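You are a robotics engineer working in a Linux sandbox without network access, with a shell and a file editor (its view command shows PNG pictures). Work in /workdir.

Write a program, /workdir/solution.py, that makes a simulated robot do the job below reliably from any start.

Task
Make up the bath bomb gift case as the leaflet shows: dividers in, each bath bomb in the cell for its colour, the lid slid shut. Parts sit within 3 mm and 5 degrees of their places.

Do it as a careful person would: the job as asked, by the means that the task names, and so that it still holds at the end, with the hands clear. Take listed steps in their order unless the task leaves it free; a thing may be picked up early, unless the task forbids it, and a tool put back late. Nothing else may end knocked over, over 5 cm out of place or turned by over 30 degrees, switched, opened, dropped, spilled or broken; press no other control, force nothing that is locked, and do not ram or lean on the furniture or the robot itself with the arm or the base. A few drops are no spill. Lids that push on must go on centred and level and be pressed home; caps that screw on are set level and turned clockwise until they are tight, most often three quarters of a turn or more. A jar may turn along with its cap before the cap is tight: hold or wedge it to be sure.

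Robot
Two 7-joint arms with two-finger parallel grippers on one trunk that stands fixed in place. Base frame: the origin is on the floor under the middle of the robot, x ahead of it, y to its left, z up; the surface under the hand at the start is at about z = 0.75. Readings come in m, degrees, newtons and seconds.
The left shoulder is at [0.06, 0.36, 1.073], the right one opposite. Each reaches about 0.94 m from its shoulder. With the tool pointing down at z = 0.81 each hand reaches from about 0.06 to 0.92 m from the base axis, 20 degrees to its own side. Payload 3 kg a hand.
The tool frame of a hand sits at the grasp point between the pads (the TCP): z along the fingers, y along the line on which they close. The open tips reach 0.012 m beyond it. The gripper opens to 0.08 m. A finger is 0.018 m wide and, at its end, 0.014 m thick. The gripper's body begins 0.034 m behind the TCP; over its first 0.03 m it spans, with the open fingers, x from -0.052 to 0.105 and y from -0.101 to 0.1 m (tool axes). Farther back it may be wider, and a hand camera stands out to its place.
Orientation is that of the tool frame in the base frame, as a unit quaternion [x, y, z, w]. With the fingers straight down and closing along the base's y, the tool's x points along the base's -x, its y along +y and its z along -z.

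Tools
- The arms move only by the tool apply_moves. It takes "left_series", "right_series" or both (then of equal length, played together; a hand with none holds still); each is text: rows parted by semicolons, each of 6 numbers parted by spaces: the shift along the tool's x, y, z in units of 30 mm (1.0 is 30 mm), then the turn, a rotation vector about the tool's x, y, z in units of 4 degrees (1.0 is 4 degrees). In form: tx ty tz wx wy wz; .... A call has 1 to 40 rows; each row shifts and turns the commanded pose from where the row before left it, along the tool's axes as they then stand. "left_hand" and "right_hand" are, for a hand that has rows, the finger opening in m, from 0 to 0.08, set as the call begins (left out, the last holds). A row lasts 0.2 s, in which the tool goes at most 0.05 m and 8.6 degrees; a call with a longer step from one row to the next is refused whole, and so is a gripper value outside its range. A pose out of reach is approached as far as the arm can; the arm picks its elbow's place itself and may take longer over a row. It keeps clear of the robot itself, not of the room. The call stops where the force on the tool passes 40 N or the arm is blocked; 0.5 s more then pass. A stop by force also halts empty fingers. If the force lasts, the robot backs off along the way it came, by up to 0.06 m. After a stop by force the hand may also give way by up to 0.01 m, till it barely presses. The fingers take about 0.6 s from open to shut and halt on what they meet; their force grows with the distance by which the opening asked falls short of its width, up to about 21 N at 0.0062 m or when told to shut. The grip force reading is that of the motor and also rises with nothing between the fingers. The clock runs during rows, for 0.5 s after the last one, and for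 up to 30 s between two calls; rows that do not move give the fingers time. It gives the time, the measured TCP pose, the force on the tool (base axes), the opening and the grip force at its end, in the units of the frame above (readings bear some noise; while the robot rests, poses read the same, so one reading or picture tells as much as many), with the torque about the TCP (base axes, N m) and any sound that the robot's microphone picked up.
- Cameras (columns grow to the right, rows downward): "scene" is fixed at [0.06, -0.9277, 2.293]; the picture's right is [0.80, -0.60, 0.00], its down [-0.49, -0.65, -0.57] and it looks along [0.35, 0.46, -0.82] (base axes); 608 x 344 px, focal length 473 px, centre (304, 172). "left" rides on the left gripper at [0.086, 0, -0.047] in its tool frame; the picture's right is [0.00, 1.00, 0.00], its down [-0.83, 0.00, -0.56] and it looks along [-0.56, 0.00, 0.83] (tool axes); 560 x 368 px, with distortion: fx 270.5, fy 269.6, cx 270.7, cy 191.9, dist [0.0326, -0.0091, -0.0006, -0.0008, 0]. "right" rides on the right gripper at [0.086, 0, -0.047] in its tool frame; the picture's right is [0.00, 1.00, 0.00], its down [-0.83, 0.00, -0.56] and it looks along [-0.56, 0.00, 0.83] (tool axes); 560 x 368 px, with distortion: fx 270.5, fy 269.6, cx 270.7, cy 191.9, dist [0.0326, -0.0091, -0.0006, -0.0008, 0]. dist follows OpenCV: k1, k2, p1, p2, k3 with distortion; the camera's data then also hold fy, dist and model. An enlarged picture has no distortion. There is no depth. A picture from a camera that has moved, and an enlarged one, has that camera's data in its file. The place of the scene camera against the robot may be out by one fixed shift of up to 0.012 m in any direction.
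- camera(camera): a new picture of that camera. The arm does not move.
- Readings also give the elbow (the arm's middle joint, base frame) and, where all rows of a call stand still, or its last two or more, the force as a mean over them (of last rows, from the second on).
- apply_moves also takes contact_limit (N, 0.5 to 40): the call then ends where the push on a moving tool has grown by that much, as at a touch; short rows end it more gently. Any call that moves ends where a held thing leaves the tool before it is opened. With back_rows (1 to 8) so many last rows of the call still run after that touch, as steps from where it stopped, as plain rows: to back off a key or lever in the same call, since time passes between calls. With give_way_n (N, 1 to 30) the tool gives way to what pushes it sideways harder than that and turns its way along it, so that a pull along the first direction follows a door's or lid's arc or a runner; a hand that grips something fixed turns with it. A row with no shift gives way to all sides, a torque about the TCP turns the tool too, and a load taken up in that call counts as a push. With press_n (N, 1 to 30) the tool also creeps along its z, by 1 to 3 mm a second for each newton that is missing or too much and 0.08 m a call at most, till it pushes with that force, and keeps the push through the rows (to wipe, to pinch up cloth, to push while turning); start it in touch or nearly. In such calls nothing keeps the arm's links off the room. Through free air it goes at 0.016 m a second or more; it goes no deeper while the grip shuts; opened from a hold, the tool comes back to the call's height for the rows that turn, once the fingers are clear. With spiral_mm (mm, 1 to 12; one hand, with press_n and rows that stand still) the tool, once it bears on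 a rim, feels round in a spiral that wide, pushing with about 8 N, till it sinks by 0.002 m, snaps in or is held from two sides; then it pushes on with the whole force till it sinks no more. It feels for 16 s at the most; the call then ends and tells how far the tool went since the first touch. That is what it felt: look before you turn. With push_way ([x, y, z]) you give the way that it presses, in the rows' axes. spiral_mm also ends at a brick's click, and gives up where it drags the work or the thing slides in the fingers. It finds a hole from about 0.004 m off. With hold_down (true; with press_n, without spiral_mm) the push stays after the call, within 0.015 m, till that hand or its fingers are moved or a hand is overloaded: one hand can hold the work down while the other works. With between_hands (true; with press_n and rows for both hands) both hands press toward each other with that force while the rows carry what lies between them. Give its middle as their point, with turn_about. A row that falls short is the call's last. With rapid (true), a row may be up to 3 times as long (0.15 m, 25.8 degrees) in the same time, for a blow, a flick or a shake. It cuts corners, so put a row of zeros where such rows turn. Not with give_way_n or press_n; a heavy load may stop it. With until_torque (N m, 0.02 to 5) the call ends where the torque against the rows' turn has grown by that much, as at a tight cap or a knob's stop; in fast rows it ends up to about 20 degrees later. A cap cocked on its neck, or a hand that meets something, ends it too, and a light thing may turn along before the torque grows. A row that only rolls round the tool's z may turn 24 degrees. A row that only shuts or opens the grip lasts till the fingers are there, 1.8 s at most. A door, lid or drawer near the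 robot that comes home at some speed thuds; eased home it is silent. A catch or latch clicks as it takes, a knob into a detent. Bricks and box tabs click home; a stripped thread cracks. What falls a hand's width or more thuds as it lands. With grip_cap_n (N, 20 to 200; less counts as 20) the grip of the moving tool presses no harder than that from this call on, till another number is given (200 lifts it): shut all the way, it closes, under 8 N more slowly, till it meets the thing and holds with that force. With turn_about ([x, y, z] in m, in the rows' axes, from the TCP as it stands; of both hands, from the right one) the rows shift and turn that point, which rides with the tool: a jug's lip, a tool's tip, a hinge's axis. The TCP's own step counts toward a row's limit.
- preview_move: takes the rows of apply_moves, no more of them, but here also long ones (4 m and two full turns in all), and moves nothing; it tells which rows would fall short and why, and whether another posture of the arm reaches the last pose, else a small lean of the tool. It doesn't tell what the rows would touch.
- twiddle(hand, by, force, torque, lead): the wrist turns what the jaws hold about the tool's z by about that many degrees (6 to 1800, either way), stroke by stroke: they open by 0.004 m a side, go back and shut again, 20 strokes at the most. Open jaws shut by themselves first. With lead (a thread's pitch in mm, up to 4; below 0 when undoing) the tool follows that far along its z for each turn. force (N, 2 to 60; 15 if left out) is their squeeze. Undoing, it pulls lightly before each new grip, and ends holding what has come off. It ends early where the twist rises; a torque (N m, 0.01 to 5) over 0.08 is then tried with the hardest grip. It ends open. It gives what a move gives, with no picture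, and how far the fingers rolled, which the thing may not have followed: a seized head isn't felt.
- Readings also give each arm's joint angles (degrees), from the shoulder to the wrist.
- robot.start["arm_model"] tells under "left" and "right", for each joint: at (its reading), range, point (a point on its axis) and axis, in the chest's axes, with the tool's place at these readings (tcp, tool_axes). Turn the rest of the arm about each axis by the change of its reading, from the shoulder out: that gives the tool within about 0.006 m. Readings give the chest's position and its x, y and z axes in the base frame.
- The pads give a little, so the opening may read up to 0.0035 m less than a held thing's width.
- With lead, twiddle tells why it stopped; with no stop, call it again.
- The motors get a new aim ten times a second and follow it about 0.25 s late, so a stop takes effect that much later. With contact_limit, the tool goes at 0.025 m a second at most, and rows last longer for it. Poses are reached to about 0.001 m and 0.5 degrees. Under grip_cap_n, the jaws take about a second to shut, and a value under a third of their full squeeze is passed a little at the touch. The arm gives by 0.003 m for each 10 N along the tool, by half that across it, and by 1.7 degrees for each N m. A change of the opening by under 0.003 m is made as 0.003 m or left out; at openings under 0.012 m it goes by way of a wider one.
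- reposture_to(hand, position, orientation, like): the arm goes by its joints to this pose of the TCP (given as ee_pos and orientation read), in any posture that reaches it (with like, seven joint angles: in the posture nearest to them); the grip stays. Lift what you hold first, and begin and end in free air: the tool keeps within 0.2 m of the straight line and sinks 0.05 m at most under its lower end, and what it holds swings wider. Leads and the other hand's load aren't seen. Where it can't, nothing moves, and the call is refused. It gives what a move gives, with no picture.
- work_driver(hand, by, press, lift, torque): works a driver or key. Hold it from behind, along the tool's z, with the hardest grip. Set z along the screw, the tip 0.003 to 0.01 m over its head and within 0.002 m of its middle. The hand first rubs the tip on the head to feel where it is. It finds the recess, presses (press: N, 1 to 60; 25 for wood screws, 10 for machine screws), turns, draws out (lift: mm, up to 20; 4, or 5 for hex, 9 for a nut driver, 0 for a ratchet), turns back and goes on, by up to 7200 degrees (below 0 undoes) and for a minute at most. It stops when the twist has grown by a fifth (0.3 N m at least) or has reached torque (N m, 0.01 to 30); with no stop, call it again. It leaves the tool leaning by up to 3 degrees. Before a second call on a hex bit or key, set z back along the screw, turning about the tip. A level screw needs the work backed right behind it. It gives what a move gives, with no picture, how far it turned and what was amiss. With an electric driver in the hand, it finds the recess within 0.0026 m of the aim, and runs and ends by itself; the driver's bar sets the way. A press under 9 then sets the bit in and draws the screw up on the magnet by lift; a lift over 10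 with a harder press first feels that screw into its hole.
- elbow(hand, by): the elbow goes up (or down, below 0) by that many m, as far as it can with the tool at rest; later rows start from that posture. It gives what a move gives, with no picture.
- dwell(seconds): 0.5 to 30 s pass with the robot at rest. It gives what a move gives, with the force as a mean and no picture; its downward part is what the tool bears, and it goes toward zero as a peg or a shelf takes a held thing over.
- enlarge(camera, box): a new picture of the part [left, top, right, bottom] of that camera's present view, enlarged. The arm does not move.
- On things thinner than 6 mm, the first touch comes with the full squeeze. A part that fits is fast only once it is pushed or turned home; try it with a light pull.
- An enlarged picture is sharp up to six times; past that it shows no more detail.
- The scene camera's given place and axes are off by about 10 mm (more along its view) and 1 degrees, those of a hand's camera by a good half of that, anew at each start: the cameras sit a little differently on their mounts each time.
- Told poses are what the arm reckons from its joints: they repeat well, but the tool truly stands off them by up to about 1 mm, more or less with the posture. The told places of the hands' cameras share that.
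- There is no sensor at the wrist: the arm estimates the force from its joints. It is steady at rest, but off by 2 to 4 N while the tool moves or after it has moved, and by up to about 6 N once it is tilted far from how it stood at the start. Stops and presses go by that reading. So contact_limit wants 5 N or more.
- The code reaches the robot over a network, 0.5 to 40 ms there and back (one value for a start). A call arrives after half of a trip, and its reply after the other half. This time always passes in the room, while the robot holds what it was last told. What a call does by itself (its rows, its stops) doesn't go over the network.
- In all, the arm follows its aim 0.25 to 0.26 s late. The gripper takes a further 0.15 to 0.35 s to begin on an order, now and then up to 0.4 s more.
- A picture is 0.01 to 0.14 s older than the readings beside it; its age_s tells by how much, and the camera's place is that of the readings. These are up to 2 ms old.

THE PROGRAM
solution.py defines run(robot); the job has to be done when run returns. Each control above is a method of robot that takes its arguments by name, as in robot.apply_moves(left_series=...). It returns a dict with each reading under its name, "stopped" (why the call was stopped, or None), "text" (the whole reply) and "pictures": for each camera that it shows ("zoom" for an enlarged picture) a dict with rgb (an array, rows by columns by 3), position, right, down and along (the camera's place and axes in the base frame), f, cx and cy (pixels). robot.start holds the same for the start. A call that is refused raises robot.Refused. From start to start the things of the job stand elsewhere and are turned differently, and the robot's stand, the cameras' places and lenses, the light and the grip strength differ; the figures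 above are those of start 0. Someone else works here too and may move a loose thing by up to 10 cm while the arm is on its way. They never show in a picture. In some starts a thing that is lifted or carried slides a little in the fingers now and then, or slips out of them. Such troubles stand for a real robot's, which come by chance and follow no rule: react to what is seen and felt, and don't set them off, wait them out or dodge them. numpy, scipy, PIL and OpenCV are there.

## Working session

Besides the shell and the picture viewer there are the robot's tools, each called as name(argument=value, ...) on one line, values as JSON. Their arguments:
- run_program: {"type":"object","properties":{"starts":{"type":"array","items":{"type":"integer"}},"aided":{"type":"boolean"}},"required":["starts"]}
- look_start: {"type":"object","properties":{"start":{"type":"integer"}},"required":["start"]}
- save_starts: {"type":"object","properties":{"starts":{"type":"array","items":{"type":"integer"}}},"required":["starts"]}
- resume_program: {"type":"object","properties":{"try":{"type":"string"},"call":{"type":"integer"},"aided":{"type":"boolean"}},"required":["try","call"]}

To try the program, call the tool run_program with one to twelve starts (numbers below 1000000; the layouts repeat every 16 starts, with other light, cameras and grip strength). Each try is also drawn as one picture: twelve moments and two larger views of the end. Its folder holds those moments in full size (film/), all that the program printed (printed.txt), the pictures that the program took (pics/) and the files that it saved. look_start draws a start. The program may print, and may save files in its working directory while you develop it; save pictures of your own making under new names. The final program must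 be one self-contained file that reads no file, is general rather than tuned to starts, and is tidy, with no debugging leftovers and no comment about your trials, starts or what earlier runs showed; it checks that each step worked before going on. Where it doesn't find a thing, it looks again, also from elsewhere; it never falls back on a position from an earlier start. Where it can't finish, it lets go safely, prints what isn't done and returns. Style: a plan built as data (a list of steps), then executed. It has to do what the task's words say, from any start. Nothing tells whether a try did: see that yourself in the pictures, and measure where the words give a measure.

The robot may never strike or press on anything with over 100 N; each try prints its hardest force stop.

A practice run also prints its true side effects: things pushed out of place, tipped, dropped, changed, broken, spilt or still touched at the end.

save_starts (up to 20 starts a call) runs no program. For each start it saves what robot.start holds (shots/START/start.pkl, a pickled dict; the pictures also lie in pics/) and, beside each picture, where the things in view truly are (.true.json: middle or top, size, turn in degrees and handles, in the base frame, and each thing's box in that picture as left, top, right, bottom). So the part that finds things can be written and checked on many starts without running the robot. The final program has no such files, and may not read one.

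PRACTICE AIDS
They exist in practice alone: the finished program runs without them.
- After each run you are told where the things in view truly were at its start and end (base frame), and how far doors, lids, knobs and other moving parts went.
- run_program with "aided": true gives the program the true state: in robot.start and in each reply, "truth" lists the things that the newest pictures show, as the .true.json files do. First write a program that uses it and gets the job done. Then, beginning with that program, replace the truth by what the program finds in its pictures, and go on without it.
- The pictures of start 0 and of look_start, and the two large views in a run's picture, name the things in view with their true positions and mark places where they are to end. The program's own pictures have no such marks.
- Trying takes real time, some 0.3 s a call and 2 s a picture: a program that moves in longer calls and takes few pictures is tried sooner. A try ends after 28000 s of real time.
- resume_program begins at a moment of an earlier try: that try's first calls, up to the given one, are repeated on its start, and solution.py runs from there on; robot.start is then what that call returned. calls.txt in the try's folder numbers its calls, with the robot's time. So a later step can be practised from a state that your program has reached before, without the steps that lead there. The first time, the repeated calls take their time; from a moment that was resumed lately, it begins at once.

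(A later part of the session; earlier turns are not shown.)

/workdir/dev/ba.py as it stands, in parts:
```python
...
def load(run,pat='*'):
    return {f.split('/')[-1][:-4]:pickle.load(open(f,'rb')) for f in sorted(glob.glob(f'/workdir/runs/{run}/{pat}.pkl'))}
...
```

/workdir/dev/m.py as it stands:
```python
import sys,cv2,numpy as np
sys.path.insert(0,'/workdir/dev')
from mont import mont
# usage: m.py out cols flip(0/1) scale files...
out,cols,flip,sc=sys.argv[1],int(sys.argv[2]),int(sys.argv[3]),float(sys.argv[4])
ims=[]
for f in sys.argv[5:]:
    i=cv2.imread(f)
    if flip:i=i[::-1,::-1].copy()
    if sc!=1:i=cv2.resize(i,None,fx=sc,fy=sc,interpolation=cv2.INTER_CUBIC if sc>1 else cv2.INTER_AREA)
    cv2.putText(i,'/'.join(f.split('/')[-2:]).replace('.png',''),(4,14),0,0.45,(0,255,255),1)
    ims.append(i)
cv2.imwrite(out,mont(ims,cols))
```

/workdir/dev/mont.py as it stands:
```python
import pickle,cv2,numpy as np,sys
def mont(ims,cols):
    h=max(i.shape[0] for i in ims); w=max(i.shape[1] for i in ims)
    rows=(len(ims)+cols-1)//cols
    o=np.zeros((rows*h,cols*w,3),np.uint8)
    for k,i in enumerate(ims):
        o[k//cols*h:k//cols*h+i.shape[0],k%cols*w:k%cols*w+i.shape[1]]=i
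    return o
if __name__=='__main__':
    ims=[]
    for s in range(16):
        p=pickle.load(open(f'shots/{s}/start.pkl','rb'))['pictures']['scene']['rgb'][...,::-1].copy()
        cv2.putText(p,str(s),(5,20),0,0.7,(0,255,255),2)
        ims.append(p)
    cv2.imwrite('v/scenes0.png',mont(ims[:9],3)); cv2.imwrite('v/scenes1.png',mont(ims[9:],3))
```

```bash
cd /workdir && cat dev/met2.py && cat dev/met1.py && ls runs/009_start9 runs/009_start9/pics runs/005_start13 | head -150 && cat shots/0/pics/000_scene.true.json | head -60; nproc; python3 -c "import cv2,scipy,numpy;print(cv2.__version__,scipy.__version__,numpy.__version__)"
```

```text
import sys; sys.path.insert(0,'/workdir/dev')
from met import *
from mont import mont
_,_,cal,_=pickle.load(open('dev/met1.pkl','rb'))
D=load('005_start13','l*_z*'); pics={k:v['pic'] for k,v in D.items()}
def lid(g):
    g=type('G',(),g);B=[];E=[]
    B.append(((-g.bx,g.b0,g.t),(g.bx,g.b1,20)))
    for s in(1,-1):
        E+=[('h',(s*g.bx,g.b0+2,20),(s*g.bx,g.b1-2,20))]
        for y in(g.b0,g.b1):E+=[('v',(s*g.bx,y,g.t+2),(s*g.bx,y,18))]
        E+=[('g',(s*g.gx,g.g0+4,g.gz),(s*g.gx,g.g1-4,g.gz)),('g',(s*g.gxi,g.g0+4,g.gz),(s*g.gxi,g.g1-4,g.gz))]
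    for y in(g.b0,g.b1):E+=[('h',(-g.bx+2,y,20),(g.bx-2,y,20)),('hb',(-g.bx+2,y,g.t),(g.bx-2,y,g.t))]
    for y in(g.g0,g.g0i):E+=[('g',(-g.gx+4,y,g.gz),(g.gx-4,y,g.gz))]
    E+=[('p',(-89,-100.5,3),(-89,100.5,3))][:0]
    return B,E
def lidall(g):
    B,E=lid(g); g=type('G',(),g)
    for z in(0,3):
        c=[(89,100.5),(89,-95.5),(84,-100.5),(-84,-100.5),(-89,-95.5),(-89,100.5)]
        E+=[('p',(*c[i],z),(*c[(i+1)%6],z)) for i in range(6)]
    return B,E
G=dict(bx=80,b0=88.5,b1=100.5,t=3,gx=78,gxi=76.8,g0=-90,g0i=-88.8,g1=86,gz=3)
pose=np.array([0.521,0.367,0.772,1.])
B,E=lidall(G)
ks=['l0_z0','l0_z1','l0_z2','l0_z3','l0_z4','l2_z0','l2_z1','l1_z1','l2_z3']
cv2.imwrite('v/a.png',mont([draw(pics[k],cal,None,pose,B,E)[::-1,::-1] for k in ks],3))
def tri(obs):
    def r(x): return np.concatenate([proj(pics[k],cal,toworld(pose,[x]))[0]-(np.array([559,368])-u) for k,u in obs])
    s=least_squares(r,np.zeros(3)); return s.x.round(2),abs(s.fun).max().round(1)
print('plate near-left top',tri([('l0_z1',(223,122)),('l1_z1',(212,83)),('l2_z1',(333,122))]))
print('handle near-left top',tri([('l0_z1',(177,69)),('l2_z1',(341,84))]))
print('handle near-left bottom',tri([('l1_z1',(211,44)),('l2_z1',(293,122))]))
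print('gold near right',tri([('l0_z3',(260,23)),('l2_z3',(243,107))]))
G=dict(bx=83,b0=86.5,b1=99,t=3,gx=82.3,gxi=81,g0=-96,g0i=-94.7,g1=85,gz=3)
def lid2(g):
    B,E=lid(g);return B,[e for e in E]
G,pose,_,dvs=fit(pics,lid2,G,['bx','b0','b1','gx','gxi','g0','g0i','gz','t'],pose,cal,[(2,1),(1.2,1),(.6,1),(.5,1)],freepose=(0,3),freecal=False,per=False)
B,E=lidall(G)
cv2.imwrite('v/a.png',mont([draw(pics[k],cal,None,pose,B,E)[::-1,::-1] for k in ks[1:7]],3))
D=load('005_start13','d*_z*'); pics={k:v['pic'] for k,v in D.items()}
def div(g):
    g=type('G',(),g);B=[];E=[]
    for i in range(4):
        x=getattr(g,'x%d'%i);y=getattr(g,'y%d'%i);L=g.L if i<2 else g.S;t=g.t/2
        B.append(((x-t,y-L,0),(x+t,y+L,g.h)))
        seg=[(-L+2,-g.n-5),(-g.n+5,g.n-5),(g.n+5,L-2)] if i<2 else [(-L+2,L-2)]
        for s in(1,-1):
            for a,b in seg:E.append(('t',(x+s*t,y+a,g.h),(x+s*t,y+b,g.h)))
            for q in(1,-1):
                E.append(('e',(x+s*t,y+q*L,2),(x+s*t,y+q*L,g.h-2)))
                if i<2 and s<0:
                    for w in(1,-1):E.append(('n',(x-t,y+q*g.n+w*g.w/2,18),(x-t,y+q*g.n+w*g.w/2,g.h-3)))
        E.append(('b',(x-t,y-20,g.b),(x-t,y+20,g.b)))
    return B,E
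G=dict(x0=0,x1=28,x2=56,x3=84,y0=0,y1=0,y2=0,y3=0,L=94.5,S=85.5,t=3.5,h=32,n=31.25,w=4.5,b=0)
pose=np.array([0.637,0.367,0.754,1.])
G,pose,_,dvs=fit(pics,div,G,list(G),pose,cal,[(1.5,1),(1,1),(.7,1),(.5,1)],freepose=(3,),freecal=False,per=False)
B,E=div(G)
cv2.imwrite('v/b.png',mont([draw(pics[k],cal,None,pose,B,E)[::-1,::-1] for k in ['d0_z0','d0_z2','d0_z3','d1_z1','d2_z0','d2_z1']],3))
import sys; sys.path.insert(0,'/workdir/dev')
from met import *
from mont import mont
D=load('005_start13','c*_z*'); pics={k:v['pic'] for k,v in D.items()}
obs={'c0_z0':[((113,16),(94,103)),((449,14),(94,-103)),((12,328),(-94,103)),((555,322),(-94,-103))],
'c2_z0':[((128,3),(94,-103)),((433,4),(-94,-103)),((27,350),(94,103)),((534,349),(-94,103))],
'c3_z0':[((36,208),(94,103)),((527,204),(-94,103)),((159,88),(94,-103)),((398,87),(-94,-103))],
'c1_z0':[((80,342),(-94,103)),((483,337),(-94,-103))]}
def res(x):
    pose=np.array([0.59,0.109,0.75,1.])+x[:4]*[1e-3,1e-3,1e-3,1]
    return np.r_[np.concatenate([(proj(pics[k],x[4:]*1e-3,toworld(pose,[[*p,63] for u,p in o]))-(np.array([559,368])-[u for u,p in o])).ravel() for k,o in obs.items()]),x[:3],x[4:]*0.02]
s=least_squares(res,np.zeros(10)); print(s.x.round(2),s.fun.round(1))
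pose=np.array([0.59,0.109,0.75,1.])+s.x[:4]*[1e-3,1e-3,1e-3,1];cal=s.x[4:]*1e-3
free=['hx','ix','iy','rx','ry','lipx','lipy','lipz','ledge','lx','ly','lz','floor','sx','sy','sw']
G,pose,cal,dvs=fit({k:p for k,p in pics.items() if k.endswith('z0')},case,G0,free,pose,cal,[(2,0),(2,1),(1.5,1)],per=False)
G,pose,cal,dvs=fit(pics,case,G,free,pose,cal,[(1.5,1),(1.2,1),(1,1),(0.8,1)])
for k,v in dvs.items():print(k,(v*1e3).round(2))
pickle.dump((G,pose,cal,dvs),open('dev/met1.pkl','wb'))
B,E=case(G)
cv2.imwrite('v/a.png',mont([draw(pics[k],cal,dvs[k[:2]],pose,B,E)[::-1,::-1] for k in ['c0_z0','c0_z1','c0_z2','c2_z1','c3_z1','c4_z1','c4_z2','c5_z1','c1_z3']],3))
runs/005_start13:
c0.pkl
c0.png
c0_z0.pkl
c0_z0.png
c0_z1.pkl
c0_z1.png
c0_z2.pkl
c0_z2.png
c0_z3.pkl
c0_z3.png
c0_z4.pkl
c0_z4.png
c1.pkl
c1.png
c1_z0.pkl
c1_z0.png
c1_z1.pkl
c1_z1.png
c1_z2.pkl
c1_z2.png
c1_z3.pkl
c1_z3.png
c2.pkl
c2.png
c2_z0.pkl
c2_z0.png
c2_z1.pkl
c2_z1.png
c2_z2.pkl
c2_z2.png
c2_z3.pkl
c2_z3.png
c3.pkl
c3.png
c3_z0.pkl
c3_z0.png
c3_z1.pkl
c3_z1.png
c3_z2.pkl
c3_z2.png
c3_z3.pkl
c3_z3.png
c4.pkl
c4.png
c4_z0.pkl
c4_z0.png
c4_z1.pkl
c4_z1.png
c4_z2.pkl
c4_z2.png
c4_z3.pkl
c4_z3.png
c5.pkl
c5.png
c5_z0.pkl
c5_z0.png
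c5_z1.pkl
c5_z1.png
c5_z2.pkl
c5_z2.png
c6.pkl
c6.png
c6_z0.pkl
c6_z0.png
calls.txt
d0.pkl
d0.png
d0_z0.pkl
d0_z0.png
d0_z1.pkl
d0_z1.png
d0_z2.pkl
d0_z2.png
d0_z3.pkl
d0_z3.png
d1.pkl
d1.png
d1_z0.pkl
d1_z0.png
d1_z1.pkl
d1_z1.png
d1_z2.pkl
d1_z2.png
d2.pkl
d2.png
d2_z0.pkl
d2_z0.png
d2_z1.pkl
d2_z1.png
f0.pkl
f0.png
f20.pkl
f20.png
f45.pkl
f45.png
f80.pkl
f80.png
film
film.png
fz0.pkl
fz0.png
fz20.pkl
fz20.png
fz45.pkl
fz45.png
fz80.pkl
fz80.png
l0.pkl
l0.png
l0_z0.pkl
l0_z0.png
l0_z1.pkl
l0_z1.png
l0_z2.pkl
l0_z2.png
l0_z3.pkl
l0_z3.png
l0_z4.pkl
l0_z4.png
l1.pkl
l1.png
l1_z0.pkl
l1_z0.png
l1_z1.pkl
l1_z1.png
l1_z2.pkl
l1_z2.png
l2.pkl
l2.png
l2_z0.pkl
l2_z0.png
l2_z1.pkl
l2_z1.png
l2_z2.pkl
l2_z2.png
l2_z3.pkl
l2_z3.png
pics
printed.txt
solution.py

runs/009_start9:
above.pkl
above.png
around.pkl
around.png
bomb16.pkl
bomb16.png
bomb30.pkl
{"time_s": 0.0, "things": [{"name": "wooden gift case", "centre": [0.753, -0.115, 0.781], "size": [0.206, 0.188, 0.063], "yaw": -90.0, "tilt": 0, "foot_top_z": [0.75, 0.813], "box": [286, 142, 357, 204]}, {"name": "long divider", "centre": [0.769, 0.165, 0.77], "size": [0.189, 0.004, 0.032], "yaw": -90.0, "tilt": 0, "foot_top_z": [0.754, 0.786], "box": [270, 116, 297, 147]}, {"name": "short divider", "centre": [0.825, 0.165, 0.77], "size": [0.171, 0.004, 0.032], "yaw": -90.0, "tilt": 0, "foot_top_z": [0.754, 0.786], "box": [281, 111, 306, 140]}, {"name": "long divider", "centre": [0.741, 0.165, 0.77], "size": [0.189, 0.004, 0.032], "yaw": -90.0, "tilt": 0, "foot_top_z": [0.754, 0.786], "box": [272, 126, 291, 151]}, {"name": "short divider", "centre": [0.797, 0.165, 0.77], "size": [0.171, 0.004, 0.032], "yaw": -90.0, "tilt": 0, "foot_top_z": [0.754, 0.786], "box": [276, 114, 301, 143]}, {"name": "pink bath bomb", "centre": [0.585, -0.283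, 0.78], "size": [0.045, 0.045, 0.045], "yaw": -90.0, "tilt": 0, "foot_top_z": [0.757, 0.802]}, {"name": "pink bath bomb", "centre": [0.584, -0.349, 0.78], "size": [0.045, 0.045, 0.045], "yaw": -90.0, "tilt": 0, "foot_top_z": [0.757, 0.802]}, {"name": "yellow bath bomb", "centre": [0.584, -0.415, 0.78], "size": [0.045, 0.045, 0.045], "yaw": -90.0, "tilt": 0, "foot_top_z": [0.757, 0.802], "box": [330, 248, 343, 260]}, {"name": "blue bath bomb", "centre": [0.651, -0.283, 0.78], "size": [0.045, 0.045, 0.045], "yaw": -90.0, "tilt": 0, "foot_top_z": [0.757, 0.803], "box": [325, 212, 334, 223]}, {"name": "yellow bath bomb", "centre": [0.65, -0.349, 0.78], "size": [0.045, 0.045, 0.045], "yaw": -90.0, "tilt": 0, "foot_top_z": [0.757, 0.802], "box": [334, 224, 345, 237]}, {"name": "pink bath bomb", "centre": [0.65, -0.415, 0.78], "size": [0.045, 0.045, 0.045], "yaw": -90.0, "tilt": 0, "foot_top_z": [0.757, 0.802], "box": [344, 237, 357, 250]}, {"name": "blue bath bomb", "centre": [0.717, -0.283, 0.78], "size": [0.045, 0.045, 0.045], "yaw": -90.0, "tilt": 0, "foot_top_z": [0.757, 0.802], "box": [335, 203, 347, 215]}, {"name": "blue bath bomb", "centre": [0.716, -0.415, 0.78], "size": [0.045, 0.045, 0.045], "yaw": 153.0, "tilt": 8, "foot_top_z": [0.753, 0.806], "box": [358, 227, 371, 240]}, {"name": "yellow bath bomb", "centre": [0.689, -0.52, 0.772], "size": [0.045, 0.045, 0.045], "yaw": 134.0, "tilt": 0, "foot_top_z": [0.75, 0.795], "box": [372, 254, 385, 267]}, {"name": "sliding lid", "centre": [0.625, 0.168, 0.782], "size": [0.201, 0.178, 0.02], "yaw": -90.0, "tilt": 0, "foot_top_z": [0.772, 0.792], "box": [224, 125, 285, 173]}, {"name": "white kit tray", "centre": [0.65, -0.349, 0.759], "size": [0.215, 0.215, 0.018], "yaw": -90.0, "tilt": 0, "foot_top_z": [0.75, 0.768], "box":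 [300, 198, 380, 272]}]}2
4.12.0 1.16.1 2.3.5
```

View /workdir/start0/pics/000_scene.png

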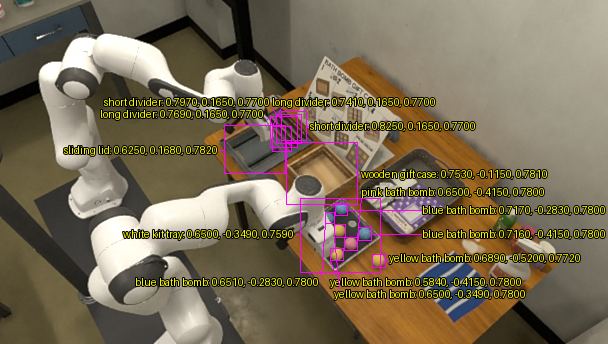

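```bash
cd /workdir && python3 dev/m.py v/a.png 3 1 1 runs/005_start13/{c0,c0_z0,c2_z0,l0,l0_z0,l2_z0,d0,d0_z0,d2_z0}.png && python3 dev/m.py v/b.png 3 1 1 runs/009_start9/{pinch,above,around,held,dragged,bomb16}.png runs/005_start13/{f0,fz20,f80}.png
```

```text
(no output)
```

View /workdir/v/a.png

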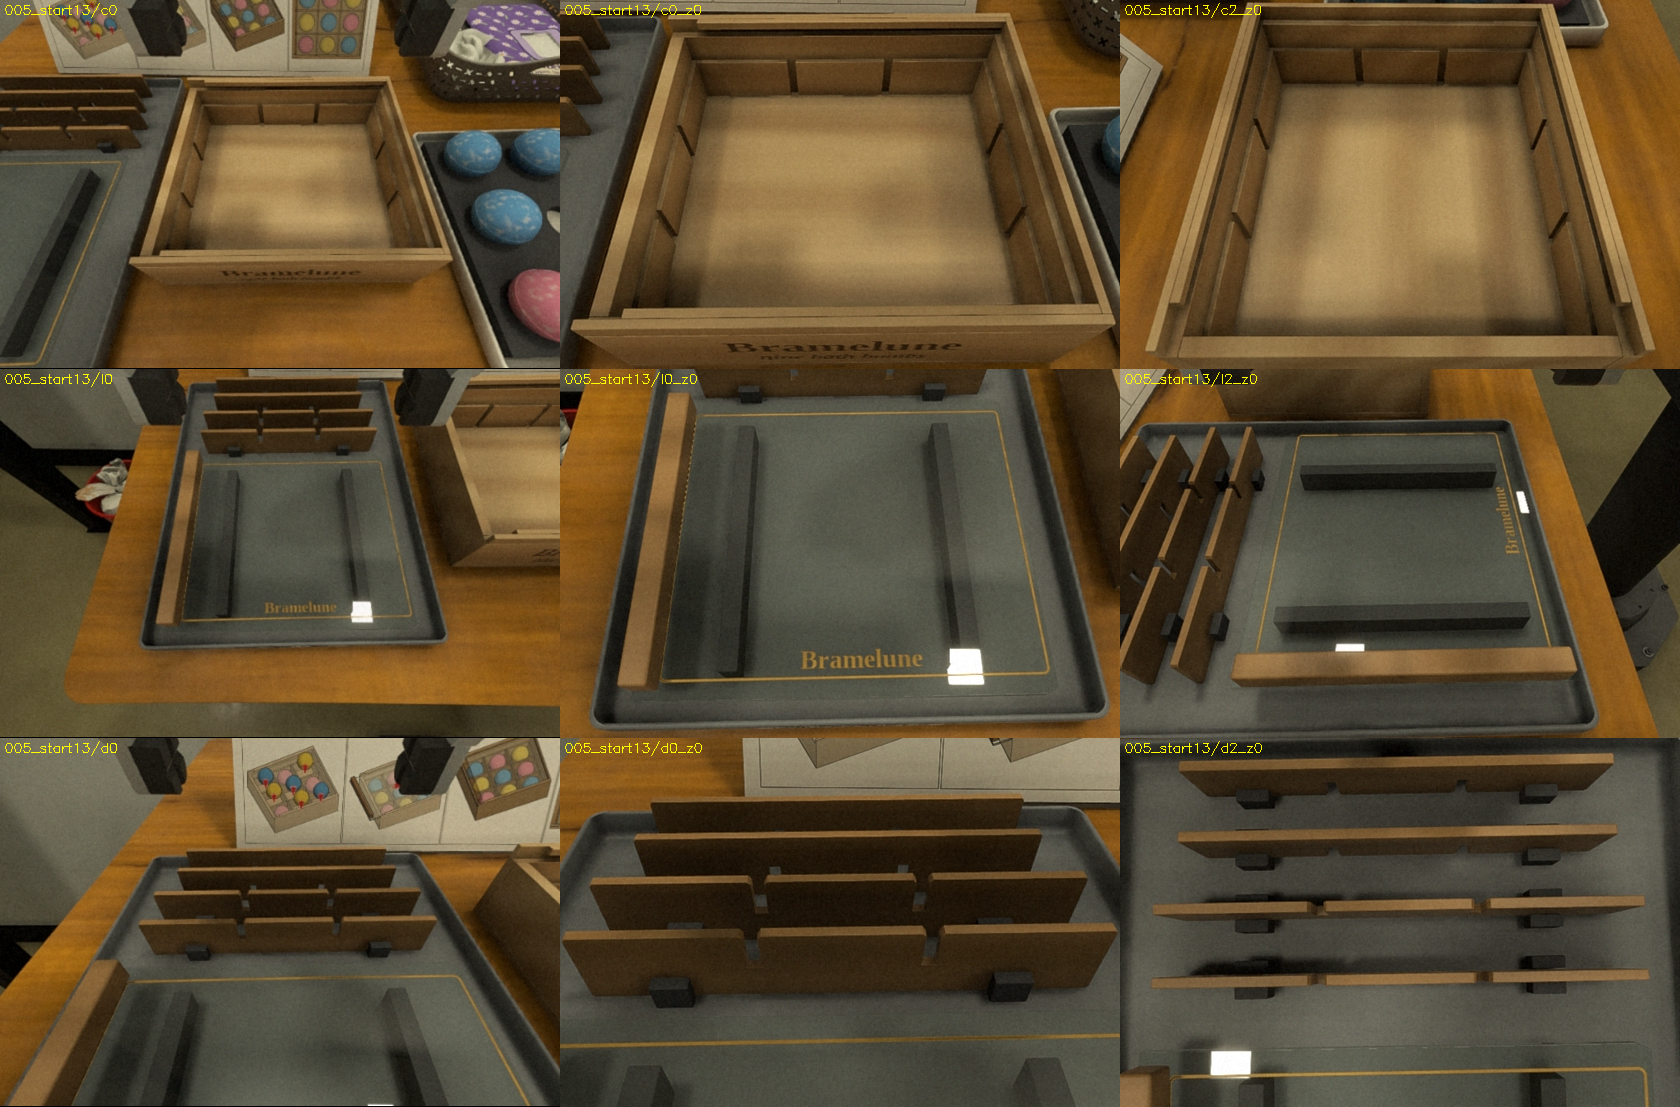

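View /workdir/v/b.png

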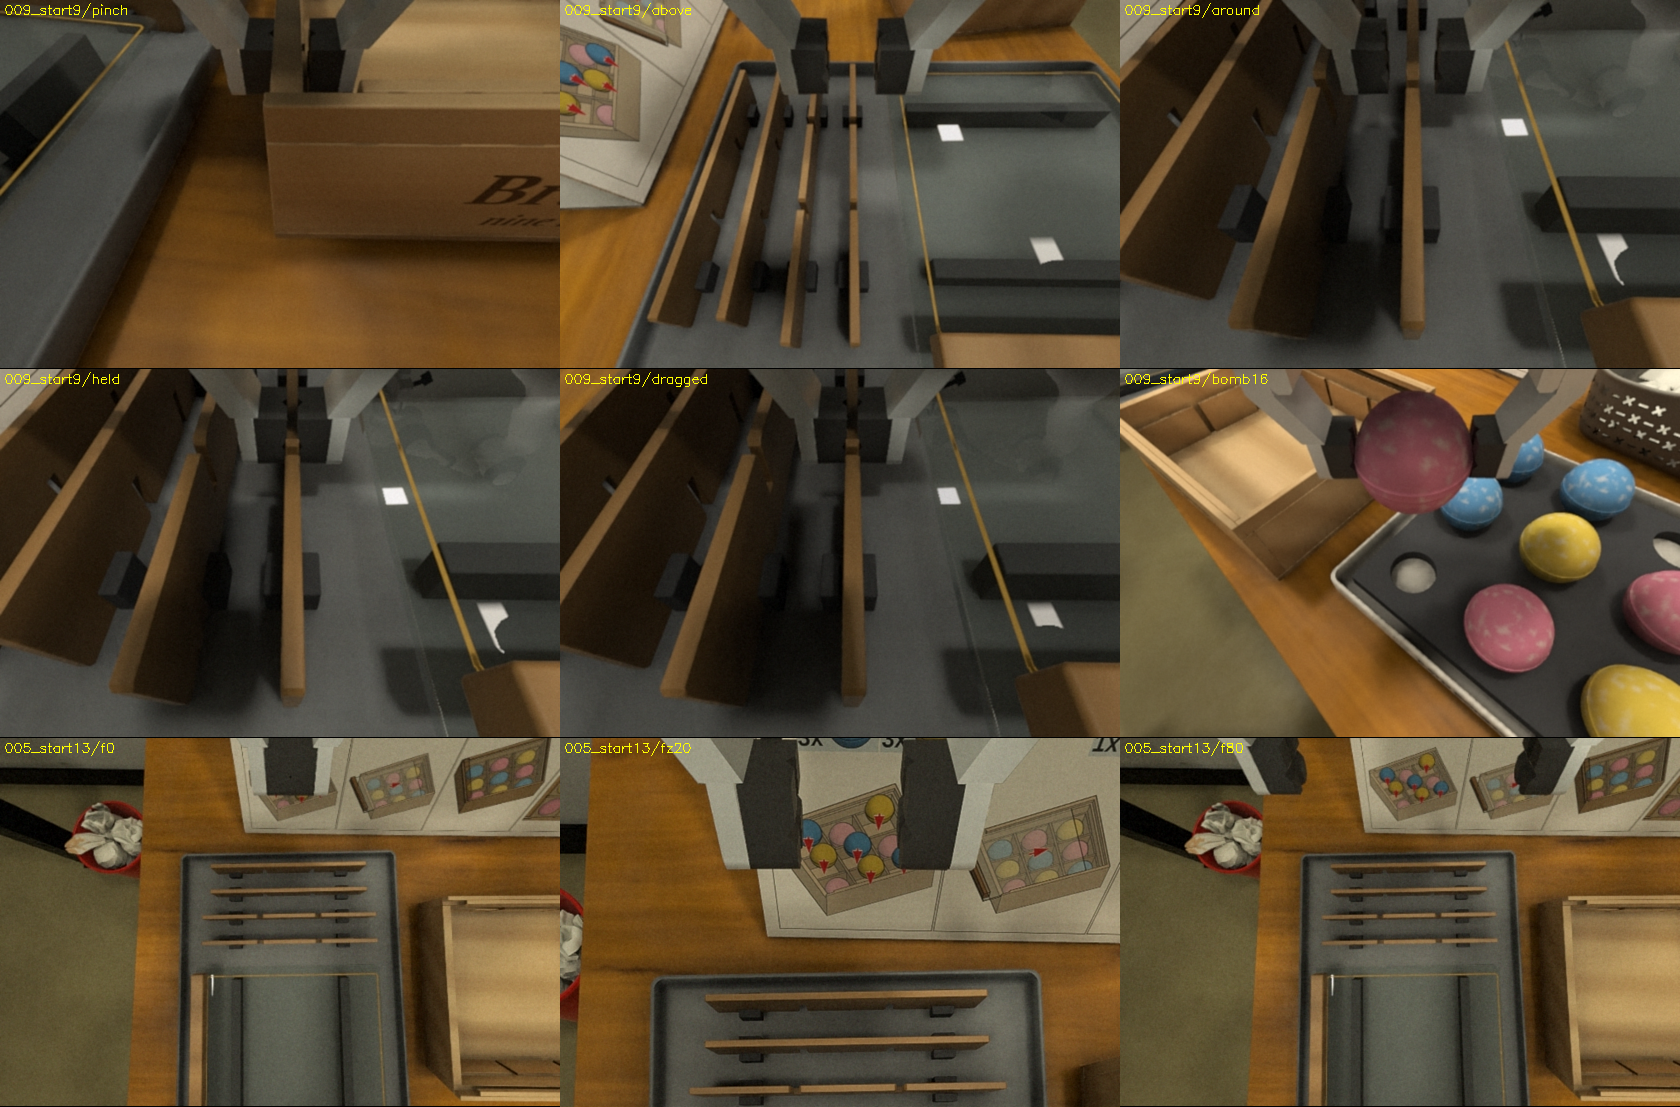

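```bash
cd /workdir && cat dev/ex3.py; cat runs/006_start13/printed.txt | head -70; cat dev/ex4.py; cat runs/008_start13/printed.txt | head -80
```

```text
def run(robot):
    b=Bot(robot)
    T={t['name']:t for t in robot.start['truth']}
    c=np.array(T['wooden gift case']['centre'])
    b.go('right',[0.45,-0.45,1.1])
    p,R=b.campose([c[0]+0.2,c[1]+0.12,0.87],0.45,0,60)
    r=b.go('left',p,R); b.shot('left','leaf')
    print([t for t in b.r.camera(camera='left')['truth'] if 'bomb' not in t['name'] and 'div' not in t['name']])
    b.zoom('left',[0,0,560,368],'leaf_z0')
    p,R=b.campose([c[0]+0.1,c[1]+0.12,0.8],0.4,-45,40)
    r=b.go('left',p,R);b.zoom('left',[0,0,560,368],'leaf2_z0')
    b.go('left',[0.55,0.2,0.9],DOWN)
    # fine motion behaviour
    def cam():
        p=b.r.camera(camera='left')['pictures']['left'];R=np.c_[p['right'],p['down'],p['along']]
        return R
    R0=cam();p0,_=b.pose('left')
    def st(name,row,n=1,rest=0):
        r=b.send('left',[row]*n+[[0]*6]*rest); p,_=b.pose('left')
        print(name,np.round((p-p0)*1e3,1),np.round(Rot.from_matrix(cam()@R0.T).as_rotvec(degrees=True),2),r['left_wrist_force'],r['t'],r['left_joint angles'])
    for k in range(3): st('rest',[0]*6)
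    for k in range(6): st('x+.3',[-0.01,0,0,0,0,0])
    for k in range(6): st('x-.3',[0.01,0,0,0,0,0])
    for k in range(5): st('y+.3',[0,0.01,0,0,0,0])
    for k in range(6): st('yaw+.1',[0,0,0,0,0,-0.025])
    for k in range(6): st('yaw-.1',[0,0,0,0,0,0.025])
    for k in range(5): st('z-10',[0,0,1/3,0,0,0])
    for k in range(2): st('rest',[0]*6)
    for k in range(5): st('z+10',[0,0,-1/3,0,0,0])
go right [ 0.45 -0.45  1.1 ] err [-0.5  0.1 -0.1] [ 0.11 -0.11  0.11] F [0.6, 1.6, -0.7] open 0.0799 0.0 t 1.9
go left [0.4981 0.229  1.0901] err [-0.6  0.3 -0.4] [-0.11  0.03 -0.03] F [-0.3, 0.4, -0.8] open 0.0799 0.1 t 3.4
[{'name': 'wooden gift case', 'centre': [0.59, 0.109, 0.781], 'size': [0.206, 0.188, 0.063], 'yaw': -89.0, 'tilt': 0, 'foot_top_z': [0.75, 0.813]}, {'name': 'sliding lid', 'centre': [0.521, 0.367, 0.782], 'size': [0.201, 0.178, 0.02], 'yaw': -89.0, 'tilt': 0, 'foot_top_z': [0.772, 0.792]}, {'name': 'grey kit tray', 'centre': [0.581, 0.366, 0.761], 'size': [0.25, 0.32, 0.022], 'yaw': -89.0, 'tilt': 0, 'foot_top_z': [0.75, 0.772]}]
go left [0.572  0.347  1.0683] err [0.4 0.2 0.6] [-0.12 -0.1   0.03] F [-0.7, -0.9, 1.0] open 0.0799 0.1 t 5.6
go left [0.55 0.2  0.9 ] err [ 0.3  0.4 -1. ] [0.46 0.   0.11] F [-0.6, -0.8, 0.9] open 0.0799 0.1 t 7.8
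rest [-0.1  0.3  0.1] [-0.04 -0.01 -0.08] [-0.5, -0.9, 0.9] 8.5 [23.2, 10.1, -5.1, 134.2, 1.0, 35.8, 17.4]
rest [-0.1  0.3  0.2] [-0.04 -0.01 -0.08] [-0.8, -1.0, 1.0] 9.3 [23.2, 10.1, -5.1, 134.2, 1.0, 35.8, 17.4]
rest [-0.1  0.3  0.1] [-0.04 -0.01 -0.09] [-0.7, -0.7, 0.8] 10.0 [23.2, 10.1, -5.1, 134.2, 1.0, 35.8, 17.4]
x+.3 [-0.1  0.3  0.1] [-0.04 -0.01 -0.09] [-0.7, -1.0, 1.3] 10.8 [23.2, 10.1, -5.1, 134.2, 1.0, 35.8, 17.4]
x+.3 [-0.1  0.3  0.1] [-0.04 -0.01 -0.08] [-0.8, -0.8, 0.9] 11.5 [23.2, 10.1, -5.1, 134.2, 1.0, 35.8, 17.4]
x+.3 [0.8 0.2 0.3] [-0.06 -0.02 -0.07] [-0.4, -0.1, -0.6] 12.3 [23.2, 10.2, -5.1, 134.0, 1.0, 35.9, 17.4]
x+.3 [0.7 0.1 0.4] [-0.06 -0.02 -0.09] [-0.8, -0.3, -0.6] 13.0 [23.2, 10.2, -5.1, 134.0, 1.0, 35.9, 17.4]
x+.3 [0.7 0.1 0.3] [-0.06 -0.02 -0.09] [-0.5, -0.6, -0.5] 13.8 [23.2, 10.2, -5.1, 134.0, 1.0, 35.9, 17.4]
x+.3 [2.1 0.2 0.1] [-0.05 -0.01 -0.07] [-0.5, -0.1, -0.3] 14.5 [23.2, 10.4, -5.1, 133.7, 1.1, 36.0, 17.3]
x-.3 [1.5 1.1 0.2] [-0.06 -0.04 -0.07] [0.8, 0.1, -0.2] 15.3 [23.1, 10.3, -5.1, 133.9, 1.0, 35.9, 17.3]
x-.3 [1.8 0.8 0.1] [-0.05 -0.02 -0.07] [0.6, 0.6, -0.3] 16.0 [23.2, 10.3, -5.1, 133.9, 1.0, 36.0, 17.3]
x-.3 [0.2 0.3 0.1] [-0.05 -0.02 -0.09] [1.0, 0.6, -0.7] 16.8 [23.2, 10.1, -5.1, 134.1, 1.0, 35.9, 17.4]
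x-.3 [0.3 0.3 0.2] [-0.05 -0.01 -0.08] [1.1, 0.4, -0.6] 17.5 [23.2, 10.1, -5.1, 134.1, 1.0, 35.9, 17.4]
x-.3 [0.2 0.4 0.2] [-0.05 -0.01 -0.08] [1.1, 0.6, -0.9] 18.3 [23.2, 10.1, -5.1, 134.1, 1.0, 35.9, 17.4]
x-.3 [0.2 0.3 0.2] [-0.05 -0.01 -0.08] [0.9, 0.3, -0.7] 19.0 [23.2, 10.1, -5.1, 134.1, 1.0, 35.9, 17.4]
y+.3 [0.2 0.4 0.2] [-0.05 -0.01 -0.08] [0.9, 0.5, -0.9] 19.8 [23.2, 10.1, -5.1, 134.1, 1.0, 35.9, 17.4]
y+.3 [-0.8  1.1  0.2] [-0.06 -0.02 -0.08] [0.9, 0.3, -1.0] 20.5 [23.2, 10.0, -5.1, 134.3, 1.0, 35.8, 17.4]
y+.3 [-0.7  1.1  0.3] [-0.06 -0.02 -0.08] [1.0, 0.3, -0.9] 21.3 [23.2, 10.0, -5.1, 134.3, 1.0, 35.8, 17.4]
y+.3 [0.2 1.7 0.2] [-0.05 -0.02 -0.05] [0.1, 0.4, -1.7] 22.0 [23.1, 10.1, -5.1, 134.2, 1.0, 35.9, 17.2]
y+.3 [0.2 1.6 0.2] [-0.05 -0.02 -0.06] [0.6, 0.3, -1.8] 22.8 [23.1, 10.1, -5.1, 134.2, 1.0, 35.9, 17.2]
yaw+.1 [0.2 1.7 0.2] [-0.05 -0.02 -0.06] [0.4, 0.5, -1.6] 23.5 [23.1, 10.1, -5.1, 134.2, 1.0, 35.9, 17.2]
yaw+.1 [0.2 1.6 0.2] [-0.05 -0.02 -0.06] [0.1, 0.6, -1.6] 24.3 [23.1, 10.1, -5.1, 134.2, 1.0, 35.9, 17.2]
yaw+.1 [0.2 1.6 0.2] [-0.05 -0.02  0.43] [0.2, -0.3, -0.9] 25.0 [23.2, 10.1, -5.2, 134.2, 1.0, 35.9, 17.7]
yaw+.1 [0.2 1.7 0.2] [-0.05 -0.02  0.43] [0.3, -0.3, -1.1] 25.8 [23.2, 10.1, -5.2, 134.2, 1.0, 35.9, 17.7]
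yaw+.1 [0.2 1.6 0.2] [-0.05 -0.02  0.43] [0.2, -0.2, -0.9] 26.6 [23.2, 10.1, -5.2, 134.2, 1.0, 35.9, 17.7]
yaw+.1 [0.2 1.7 0.2] [-0.05 -0.02  0.43] [0.6, -0.3, -1.2] 27.3 [23.2, 10.1, -5.2, 134.2, 1.0, 35.9, 17.7]
yaw-.1 [0.2 1.6 0.2] [-0.05 -0.02  0.43] [0.4, -0.3, -1.0] 28.1 [23.2, 10.1, -5.2, 134.2, 1.0, 35.9, 17.7]
yaw-.1 [0.2 1.7 0.2] [-0.05 -0.02  0.43] [0.3, -0.2, -0.8] 28.8 [23.2, 10.1, -5.2, 134.2, 1.0, 35.9, 17.7]
yaw-.1 [0.2 1.7 0.2] [-0.05 -0.02  0.43] [0.5, -0.3, -1.2] 29.6 [23.2, 10.1, -5.2, 134.2, 1.0, 35.9, 17.7]
yaw-.1 [0.2 1.7 0.2] [-0.05 -0.02  0.43] [0.6, -0.3, -1.0] 30.3 [23.2, 10.1, -5.2, 134.2, 1.0, 35.9, 17.7]
yaw-.1 [0.2 1.7 0.2] [-0.05 -0.02 -0.07] [-0.4, -0.6, -0.8] 31.1 [23.1, 10.1, -5.1, 134.2, 1.0, 35.8, 17.2]
yaw-.1 [0.2 1.7 0.2] [-0.05 -0.02 -0.07] [-0.1, -0.7, -1.1] 31.8 [23.1, 10.1, -5.1, 134.2, 1.0, 35.8, 17.2]
z-10 [-0.3  1.9 -9.9] [-0.04  0.02 -0.08] [-0.5, -0.5, 1.2] 32.5 [23.0, 11.3, -5.0, 134.4, 1.2, 34.5, 17.1]
z-10 [ -0.2   2.1 -20.1] [-0.06  0.02 -0.07] [-0.2, -1.8, -0.8] 33.3 [22.9, 12.6, -4.9, 134.4, 1.4, 33.1, 17.0]
z-10 [  0.1   1.9 -29.6] [-0.06 -0.03 -0.06] [-0.2, 0.6, 1.0] 34.0 [22.8, 13.9, -4.8, 134.5, 1.6, 31.8, 16.8]
z-10 [  0.2   1.8 -39.6] [-0.06 -0.03 -0.08] [0.5, 2.2, 1.1] 34.8 [22.7, 15.2, -4.7, 134.5, 1.8, 30.4, 16.7]
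z-10 [ -0.3   2.1 -49.9] [-0.06  0.01 -0.08] [-1.0, 1.2, -0.4] 35.5 [22.6, 16.6, -4.5, 134.5, 2.0, 29.1, 16.5]
rest [ -0.3   2.1 -49.9] [-0.07 -0.01 -0.08] [-0.9, 1.1, -0.7] 36.3 [22.6, 16.6, -4.5, 134.5, 2.0, 29.1, 16.5]
rest [ -0.3   2.1 -49.8] [-0.07 -0.01 -0.07] [-0.6, 1.2, -0.6] 37.1 [22.6, 16.6, -4.5, 134.5, 2.0, 29.1, 16.5]
z+10 [ -0.2   2.  -39.6] [-0.05 -0.02 -0.08] [0.3, 0.7, -1.4] 37.8 [22.7, 15.2, -4.6, 134.6, 1.8, 30.4, 16.7]
z+10 [ -0.5   2.4 -30. ] [-0.07 -0.   -0.08] [0.6, -0.6, -1.4] 38.6 [22.7, 13.9, -4.7, 134.6, 1.6, 31.7, 16.8]
z+10 [ -0.5   2.1 -20.4] [-0.05 -0.01 -0.08] [0.6, 1.0, -2.4] 39.3 [22.8, 12.5, -4.8, 134.6, 1.3, 33.0, 17.0]
z+10 [-0.6  2.4 -9.9] [-0.05 -0.03 -0.09] [0.1, -0.4, -1.5] 40.1 [22.8, 11.2, -4.8, 134.5, 1.1, 34.4, 17.1]
z+10 [-0.1  2.2 -0.1] [-0.05 -0.05 -0.09] [-0.3, -0.7, -0.5] 40.8 [22.8, 10.0, -4.8, 134.3, 0.9, 35.8, 17.3]
def run(robot):
    b=Bot(robot)
    p,R=b.pose('left'); R=DOWN.copy()
    st=dict(p=p,R=R); log=[]
    def to(p1,R1,tag,rest=0,step=0.04,**kw):
        rows=b.rows(st['p'],st['R'],p1,R1,step)+[[0]*6]*rest
        r=b.send('left',rows,**kw); st.update(p=p1,R=R1)
        log.append((tag,p1,R1,{k:v for k,v in r.items() if k!='pictures'}))
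    P=np.array([0.65,0.1,0.85]);R0=rz(-50)@DOWN
    to(P,R0,'init',3)
    for k in range(30): to(P+[0.0002*k,0,0],R0,'x')
    to(P,R0,'init',3)
    for k in range(20): to(P+[0,0,-0.001*k],R0,'z1')
    to(P,R0,'init',3)
    for k in range(12): to(P+[0,0,-0.003*k],R0,'z3')
    to(P,R0,'init',3)
    for k in range(12): to(P+[0,0,-0.003*k],R0,'z3c',contact_limit=8)
    to(P,R0,'init',3)
    for k in range(16): to(P+[0,0,-0.003*(k%2)],R0,'ud')
    to(P,R0,'init',3)
    for k in range(20): to(P+[0.0002*(k//2),0,-0.004*(k%2)],R0,'udx')
    to(P,R0,'init',3)
    for k in range(20): to(P+[0.0002*k,0,0],R0,'xgw',give_way_n=10)
    pickle.dump(log,open('log.pkl','wb'))
STOP stopped in row 1 (left hand): the force on the tool changed by as much as was asked; the commanded pose now lies on the row's line, as far along as the tool got
STOP stopped in row 1 (left hand): the force on the tool changed by as much as was asked; the commanded pose now lies on the row's line, as far along as the tool got
```

```bash
cd /workdir && python3 dev/ba.py; cat runs/009_start9/printed.txt | cut -c1-260 | head -40; python3 -c "
import pickle
d=pickle.load(open('runs/009_start9/held.pkl','rb'));print({k:v for k,v in d['pic'].items() if k!='rgb'});print({k:v for k,v in d['reply'].items() if k!='truth'})
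d=pickle.load(open('runs/005_start13/c0_z1.pkl','rb'));print({k:v for k,v in d['pic'].items() if k!='rgb'});print(d['reply']['text'])
print(pickle.load(open('dev/met1.pkl','rb'))[:3])
"
```

```text
c0 0 1.7 (369, 560, 3) [-0.32 -0.1 ] expected if centre at .5: -0.35 [0. 0. 0.] 0.995
c0 1 5.95 (369, 560, 3) [-1.61 -1.69] expected if centre at .5: -2.47 [0. 0. 0.] 0.982
c0 2 5.96 (369, 560, 3) [-0.93 -0.71] expected if centre at .5: -2.48 [0. 0. 0.] 0.983
c1 0 1.56 (369, 560, 3) [-0.29 -0.17] expected if centre at .5: -0.28 [0. 0. 0.] 0.993
c1 1 6.02 (369, 560, 3) [-1.65 -2.31] expected if centre at .5: -2.51 [0. 0. 0.] 0.986
c1 2 5.94 (369, 560, 3) [-1.52  0.04] expected if centre at .5: -2.47 [0. 0. 0.] 0.986
l0 0 1.7 (369, 560, 3) [-0.36 -0.2 ] expected if centre at .5: -0.35 [0. 0. 0.] 0.992
l0 1 5.97 (369, 560, 3) [-2.04 -1.72] expected if centre at .5: -2.49 [0. 0. 0.] 0.979
l0 2 6.0 (369, 560, 3) [-2.07  0.09] expected if centre at .5: -2.5 [0. 0. 0.] 0.986
d0 0 1.88 (369, 560, 3) [-0.33 -0.34] expected if centre at .5: -0.44 [0. 0. 0.] 0.996
d0 1 5.95 (369, 560, 3) [-0.37 -1.75] expected if centre at .5: -2.47 [-0.1  0.   0. ] 0.986
d0 2 5.96 (369, 560, 3) [-1.93 -2.24] expected if centre at .5: -2.48 [-0.1  0.   0. ] 0.986
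go right [ 0.45 -0.4   1.05] err [ 0.2 -0.2  0. ] [ 0.11 -0.11  0.  ] F [-0.4, 1.0, 0.3] open 0.08 0.0 t 1.6
go left [0.7009 0.1842 0.877 ] err [-0.5  1.5  0.4] [-0.01  0.23 -0.04] F [-1.1, -0.9, 2.0] open 0.0302 0.0 t 3.3
go left [0.7009 0.1842 0.797 ] err [ 0.3 -1.1  0.1] [-0.1  -0.23  0.  ] F [-2.0, 0.2, 1.3] open 0.0302 0.0 t 4.4
grip left 0 0.0107 23.9 [-3.7, 0.3, 2.1]
go left [0.6409 0.1642 0.797 ] err [ 0.5  0.3 -0.1] [-0.11 -0.12  0.23] F [0.1, -0.3, 0.8] open 0.0107 24.3 t 8.4
go left [0.5759 0.1442 0.797 ] err [-0.1 -0.5  0. ] [-0.    0.    0.24] F [-1.5, 0.5, 0.7] open 0.0107 24.2 t 10.7
grip left 0.03 0.0298 0.1 [-1.8, 0.1, 0.4]
go left [0.5759 0.1442 0.897 ] err [-1.3 -0.   0. ] [-0.1  -0.24 -0.12] F [0.0, 0.5, 0.8] open 0.0298 0.1 t 13.6
go left [0.7877 0.371  0.866 ] err [ 1.4 -0.6 -1.1] [ 0.24  0.08 -0.43] F [-1.4, -1.8, 0.0] open 0.0158 0.1 t 17.1
go left [0.7877 0.371  0.786 ] err [-0.2 -1.   1.5] [-0.   -0.16  0.32] F [-0.6, 0.1, 1.8] open 0.0158 0.0 t 18.0
grip left 0 0.0034 24.1 [-1.3, -1.5, 1.3]
go left [0.7477 0.371  0.786 ] err [ 0.1 -0.3  0.4] [ 0.08 -0.08 -0.  ] F [1.9, -0.3, 1.9] open 0.0034 24.1 t 21.2
go left [0.7077 0.371  0.786 ] err [0.1 0.2 0.5] [-0.08 -0.08 -0.  ] F [1.3, -0.8, 2.2] open 0.0034 23.8 t 23.0
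grip left 0.014 0.0143 0.1 [-1.0, -0.4, 0.4]
go left [0.7077 0.371  0.886 ] err [-0.5  0.  -0.1] [0. 0. 0.] F [-0.7, 0.9, 0.1] open 0.0143 0.1 t 25.6
go left [0.45 0.45 1.05] err [ 0.7  1.3 -0.4] [-0.11  0.    0.  ] F [-1.6, -1.3, 0.9] open 0.0143 0.1 t 29.1
[('wooden gift case', [0.637, 0.052, 0.781], -83.0, 0), ('long divider', [0.736, 0.351, 0.77], -92.0, 0), ('short divider', [0.792, 0.349, 0.77], -92.0, 0), ('long divider', [0.707, 0.352, 0.77], -92.0, 0), ('short divider', [0.764, 0.35, 0.77], -92.0, 0), ('s
go right [ 0.625 -0.13   0.867] err [ 0.2 -1.7 -0.1] [ 0.17  0.19 -0.23] F [-0.9, 0.9, 0.0] open 0.0601 0.1 t 32.4
go right [ 0.625 -0.13   0.787] err [-0.1  0.5 -0.3] [0. 0. 0.] F [-0.7, 0.3, -0.4] open 0.0601 0.1 t 34.1
grip right 0 0.0439 24.3 [1.0, -1.0, 0.4]
go right [ 0.625 -0.13   0.867] err [ 0.   0.3 -1.3] [0.06 0.15 0.11] F [0.1, 0.2, -0.7] open 0.0439 24.4 t 37.3
go right [0.5973 0.0471 0.87  ] err [-0.6 -0.1  0.1] [ 0.01 -0.11  0.45] F [-1.0, -0.2, 0.1] open 0.0439 23.5 t 39.2
go right [0.5973 0.0471 0.8005] err [0.3 0.1 0.3] [ 0.   -0.   -0.34] F [-0.1, 0.2, -0.6] open 0.0439 23.8 t 40.1
grip right 0.052 0.0519 0.1 [0.0, 0.1, -0.2]
ght_elbow: [0.285, -0.201, 1.248]
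right joints allow a turn about the tool's z of: [110.0, -270.0]
chest position: [0.0001, 0.0, 1.0729]
chest axes: [[1.0, 0.0, 0.0], [0.0, 1.0, 0.0], [0.0, 0.0, 1.0]]
go right [0.5973 0.0471 0.8805] err [-0.6 -0.  -0.2] [0. 0. 0.] F [0.3, 0.9, -0.5] open 0.0519 0.1 t 42.5
  wanted [0.59729815 0.04712523 0.8005    ] {'name': 'pink bath bomb', 'centre': [0.597, 0.047, 0.777], 'size': [0.045, 0.045, 0.045], 'yaw': -123.0, 'tilt': 0, 'foot_top_z': [0.755, 0.8]}
go right [ 0.631 -0.195  0.867] err [0.9 1.2 0.6] [0.06 0.15 0.03] F [-1.0, 0.4, 0.3] open 0.0598 0.1 t 44.5
go right [ 0.631 -0.195  0.787] err [ 0.4 -1.1  0.5] [-0.04  0.11  0.15] F [-1.6, 1.2, 1.0] open 0.0598 0.0 t 45.6
grip right 0 0.0439 23.6 [-0.9, 0.1, 0.8]
go right [ 0.631 -0.195  0.867] err [-0.7  0.  -0.1] [-0.04  0.11  0.  ] F [0.0, 0.1, -1.6] open 0.0439 24.1 t 48.8
go right [0.6767 0.0569 0.87  ] err [0.5 0.5 0.4] [-0.1  -0.24  0.11] F [-1.1, 0.0, 0.5] open 0.0439 24.0 t 50.8
go right [0.6767 0.0569 0.8145] err [ 0.7 -0.2  0.5] [0.11 0.12 0.  ] F [-0.6, 1.5, -0.4] open 0.0439 24.0 t 51.7
grip right 0.052 0.0519 0.0 [-0.1, 1.5, 0.2]
_elbow: [0.3149, -0.1957, 1.1931]
right joints allow a turn about the tool's z of: [100.0, -260.0]
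chest position: [0.0001, 0.0, 1.0729]
{'position': array([0.7902, 0.4558, 0.8346]), 'right': array([ 0.9992, -0.0385,  0.0014]), 'down': array([-0.0327, -0.8282,  0.5595]), 'along': array([-0.0204, -0.5592, -0.8289]), 'f': 270.5, 'cx': 270.7, 'cy': 191.9, 'fy': 269.6, 'dist': array([ 0.0326, -0.0091, -0.0006, -0.0008,  0.    ]), 'model': 'radial', 'age_s': 0.032}
{'stopped': None, 'text': 'taken', 'taken': ''}
{'position': array([0.4559, 0.1088, 0.9891]), 'right': array([ 7.e-04,  1.e+00, -2.e-04]), 'down': array([ 8.268e-01, -5.000e-04,  5.626e-01]), 'along': array([ 5.626e-01, -6.000e-04, -8.268e-01]), 'f': 1609.1, 'cx': -236.4, 'cy': -243.8, 'age_s': 0.03}
5.95 times; it has an f, cx and cy of its own
({'hx': np.float64(93.95699430677138), 'hy': 103, 'ix': np.float64(86.73895844834948), 'iy': np.float64(95.03768613459182), 'rx': np.float64(90.05265428204844), 'ry': np.float64(99.09644264932349), 'lipx': np.float64(86.04189434605983), 'lipy': np.float64(84.95661533706078), 'lipz': np.float64(58.356879279585684), 'ledge': np.float64(52.985636254651304), 'top': 63, 'lx': np.float64(83.0652063180866), 'ly': np.float64(92.0613592428379), 'lz': np.float64(34.73228217051311), 'floor': np.float64(5.378876538870234), 'sx': np.float64(28.272136020875518), 'sy': np.float64(31.24355447249711), 'sw': np.float64(5.163302094419972), 'cy': 0, 'iy2': 95}, array([0.58968831, 0.10863596, 0.74995974, 0.59586613]), array([ 0.00016996, -0.01029511, -0.00550686,  0.00727777, -0.00042938,
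       -0.00115816]))
```

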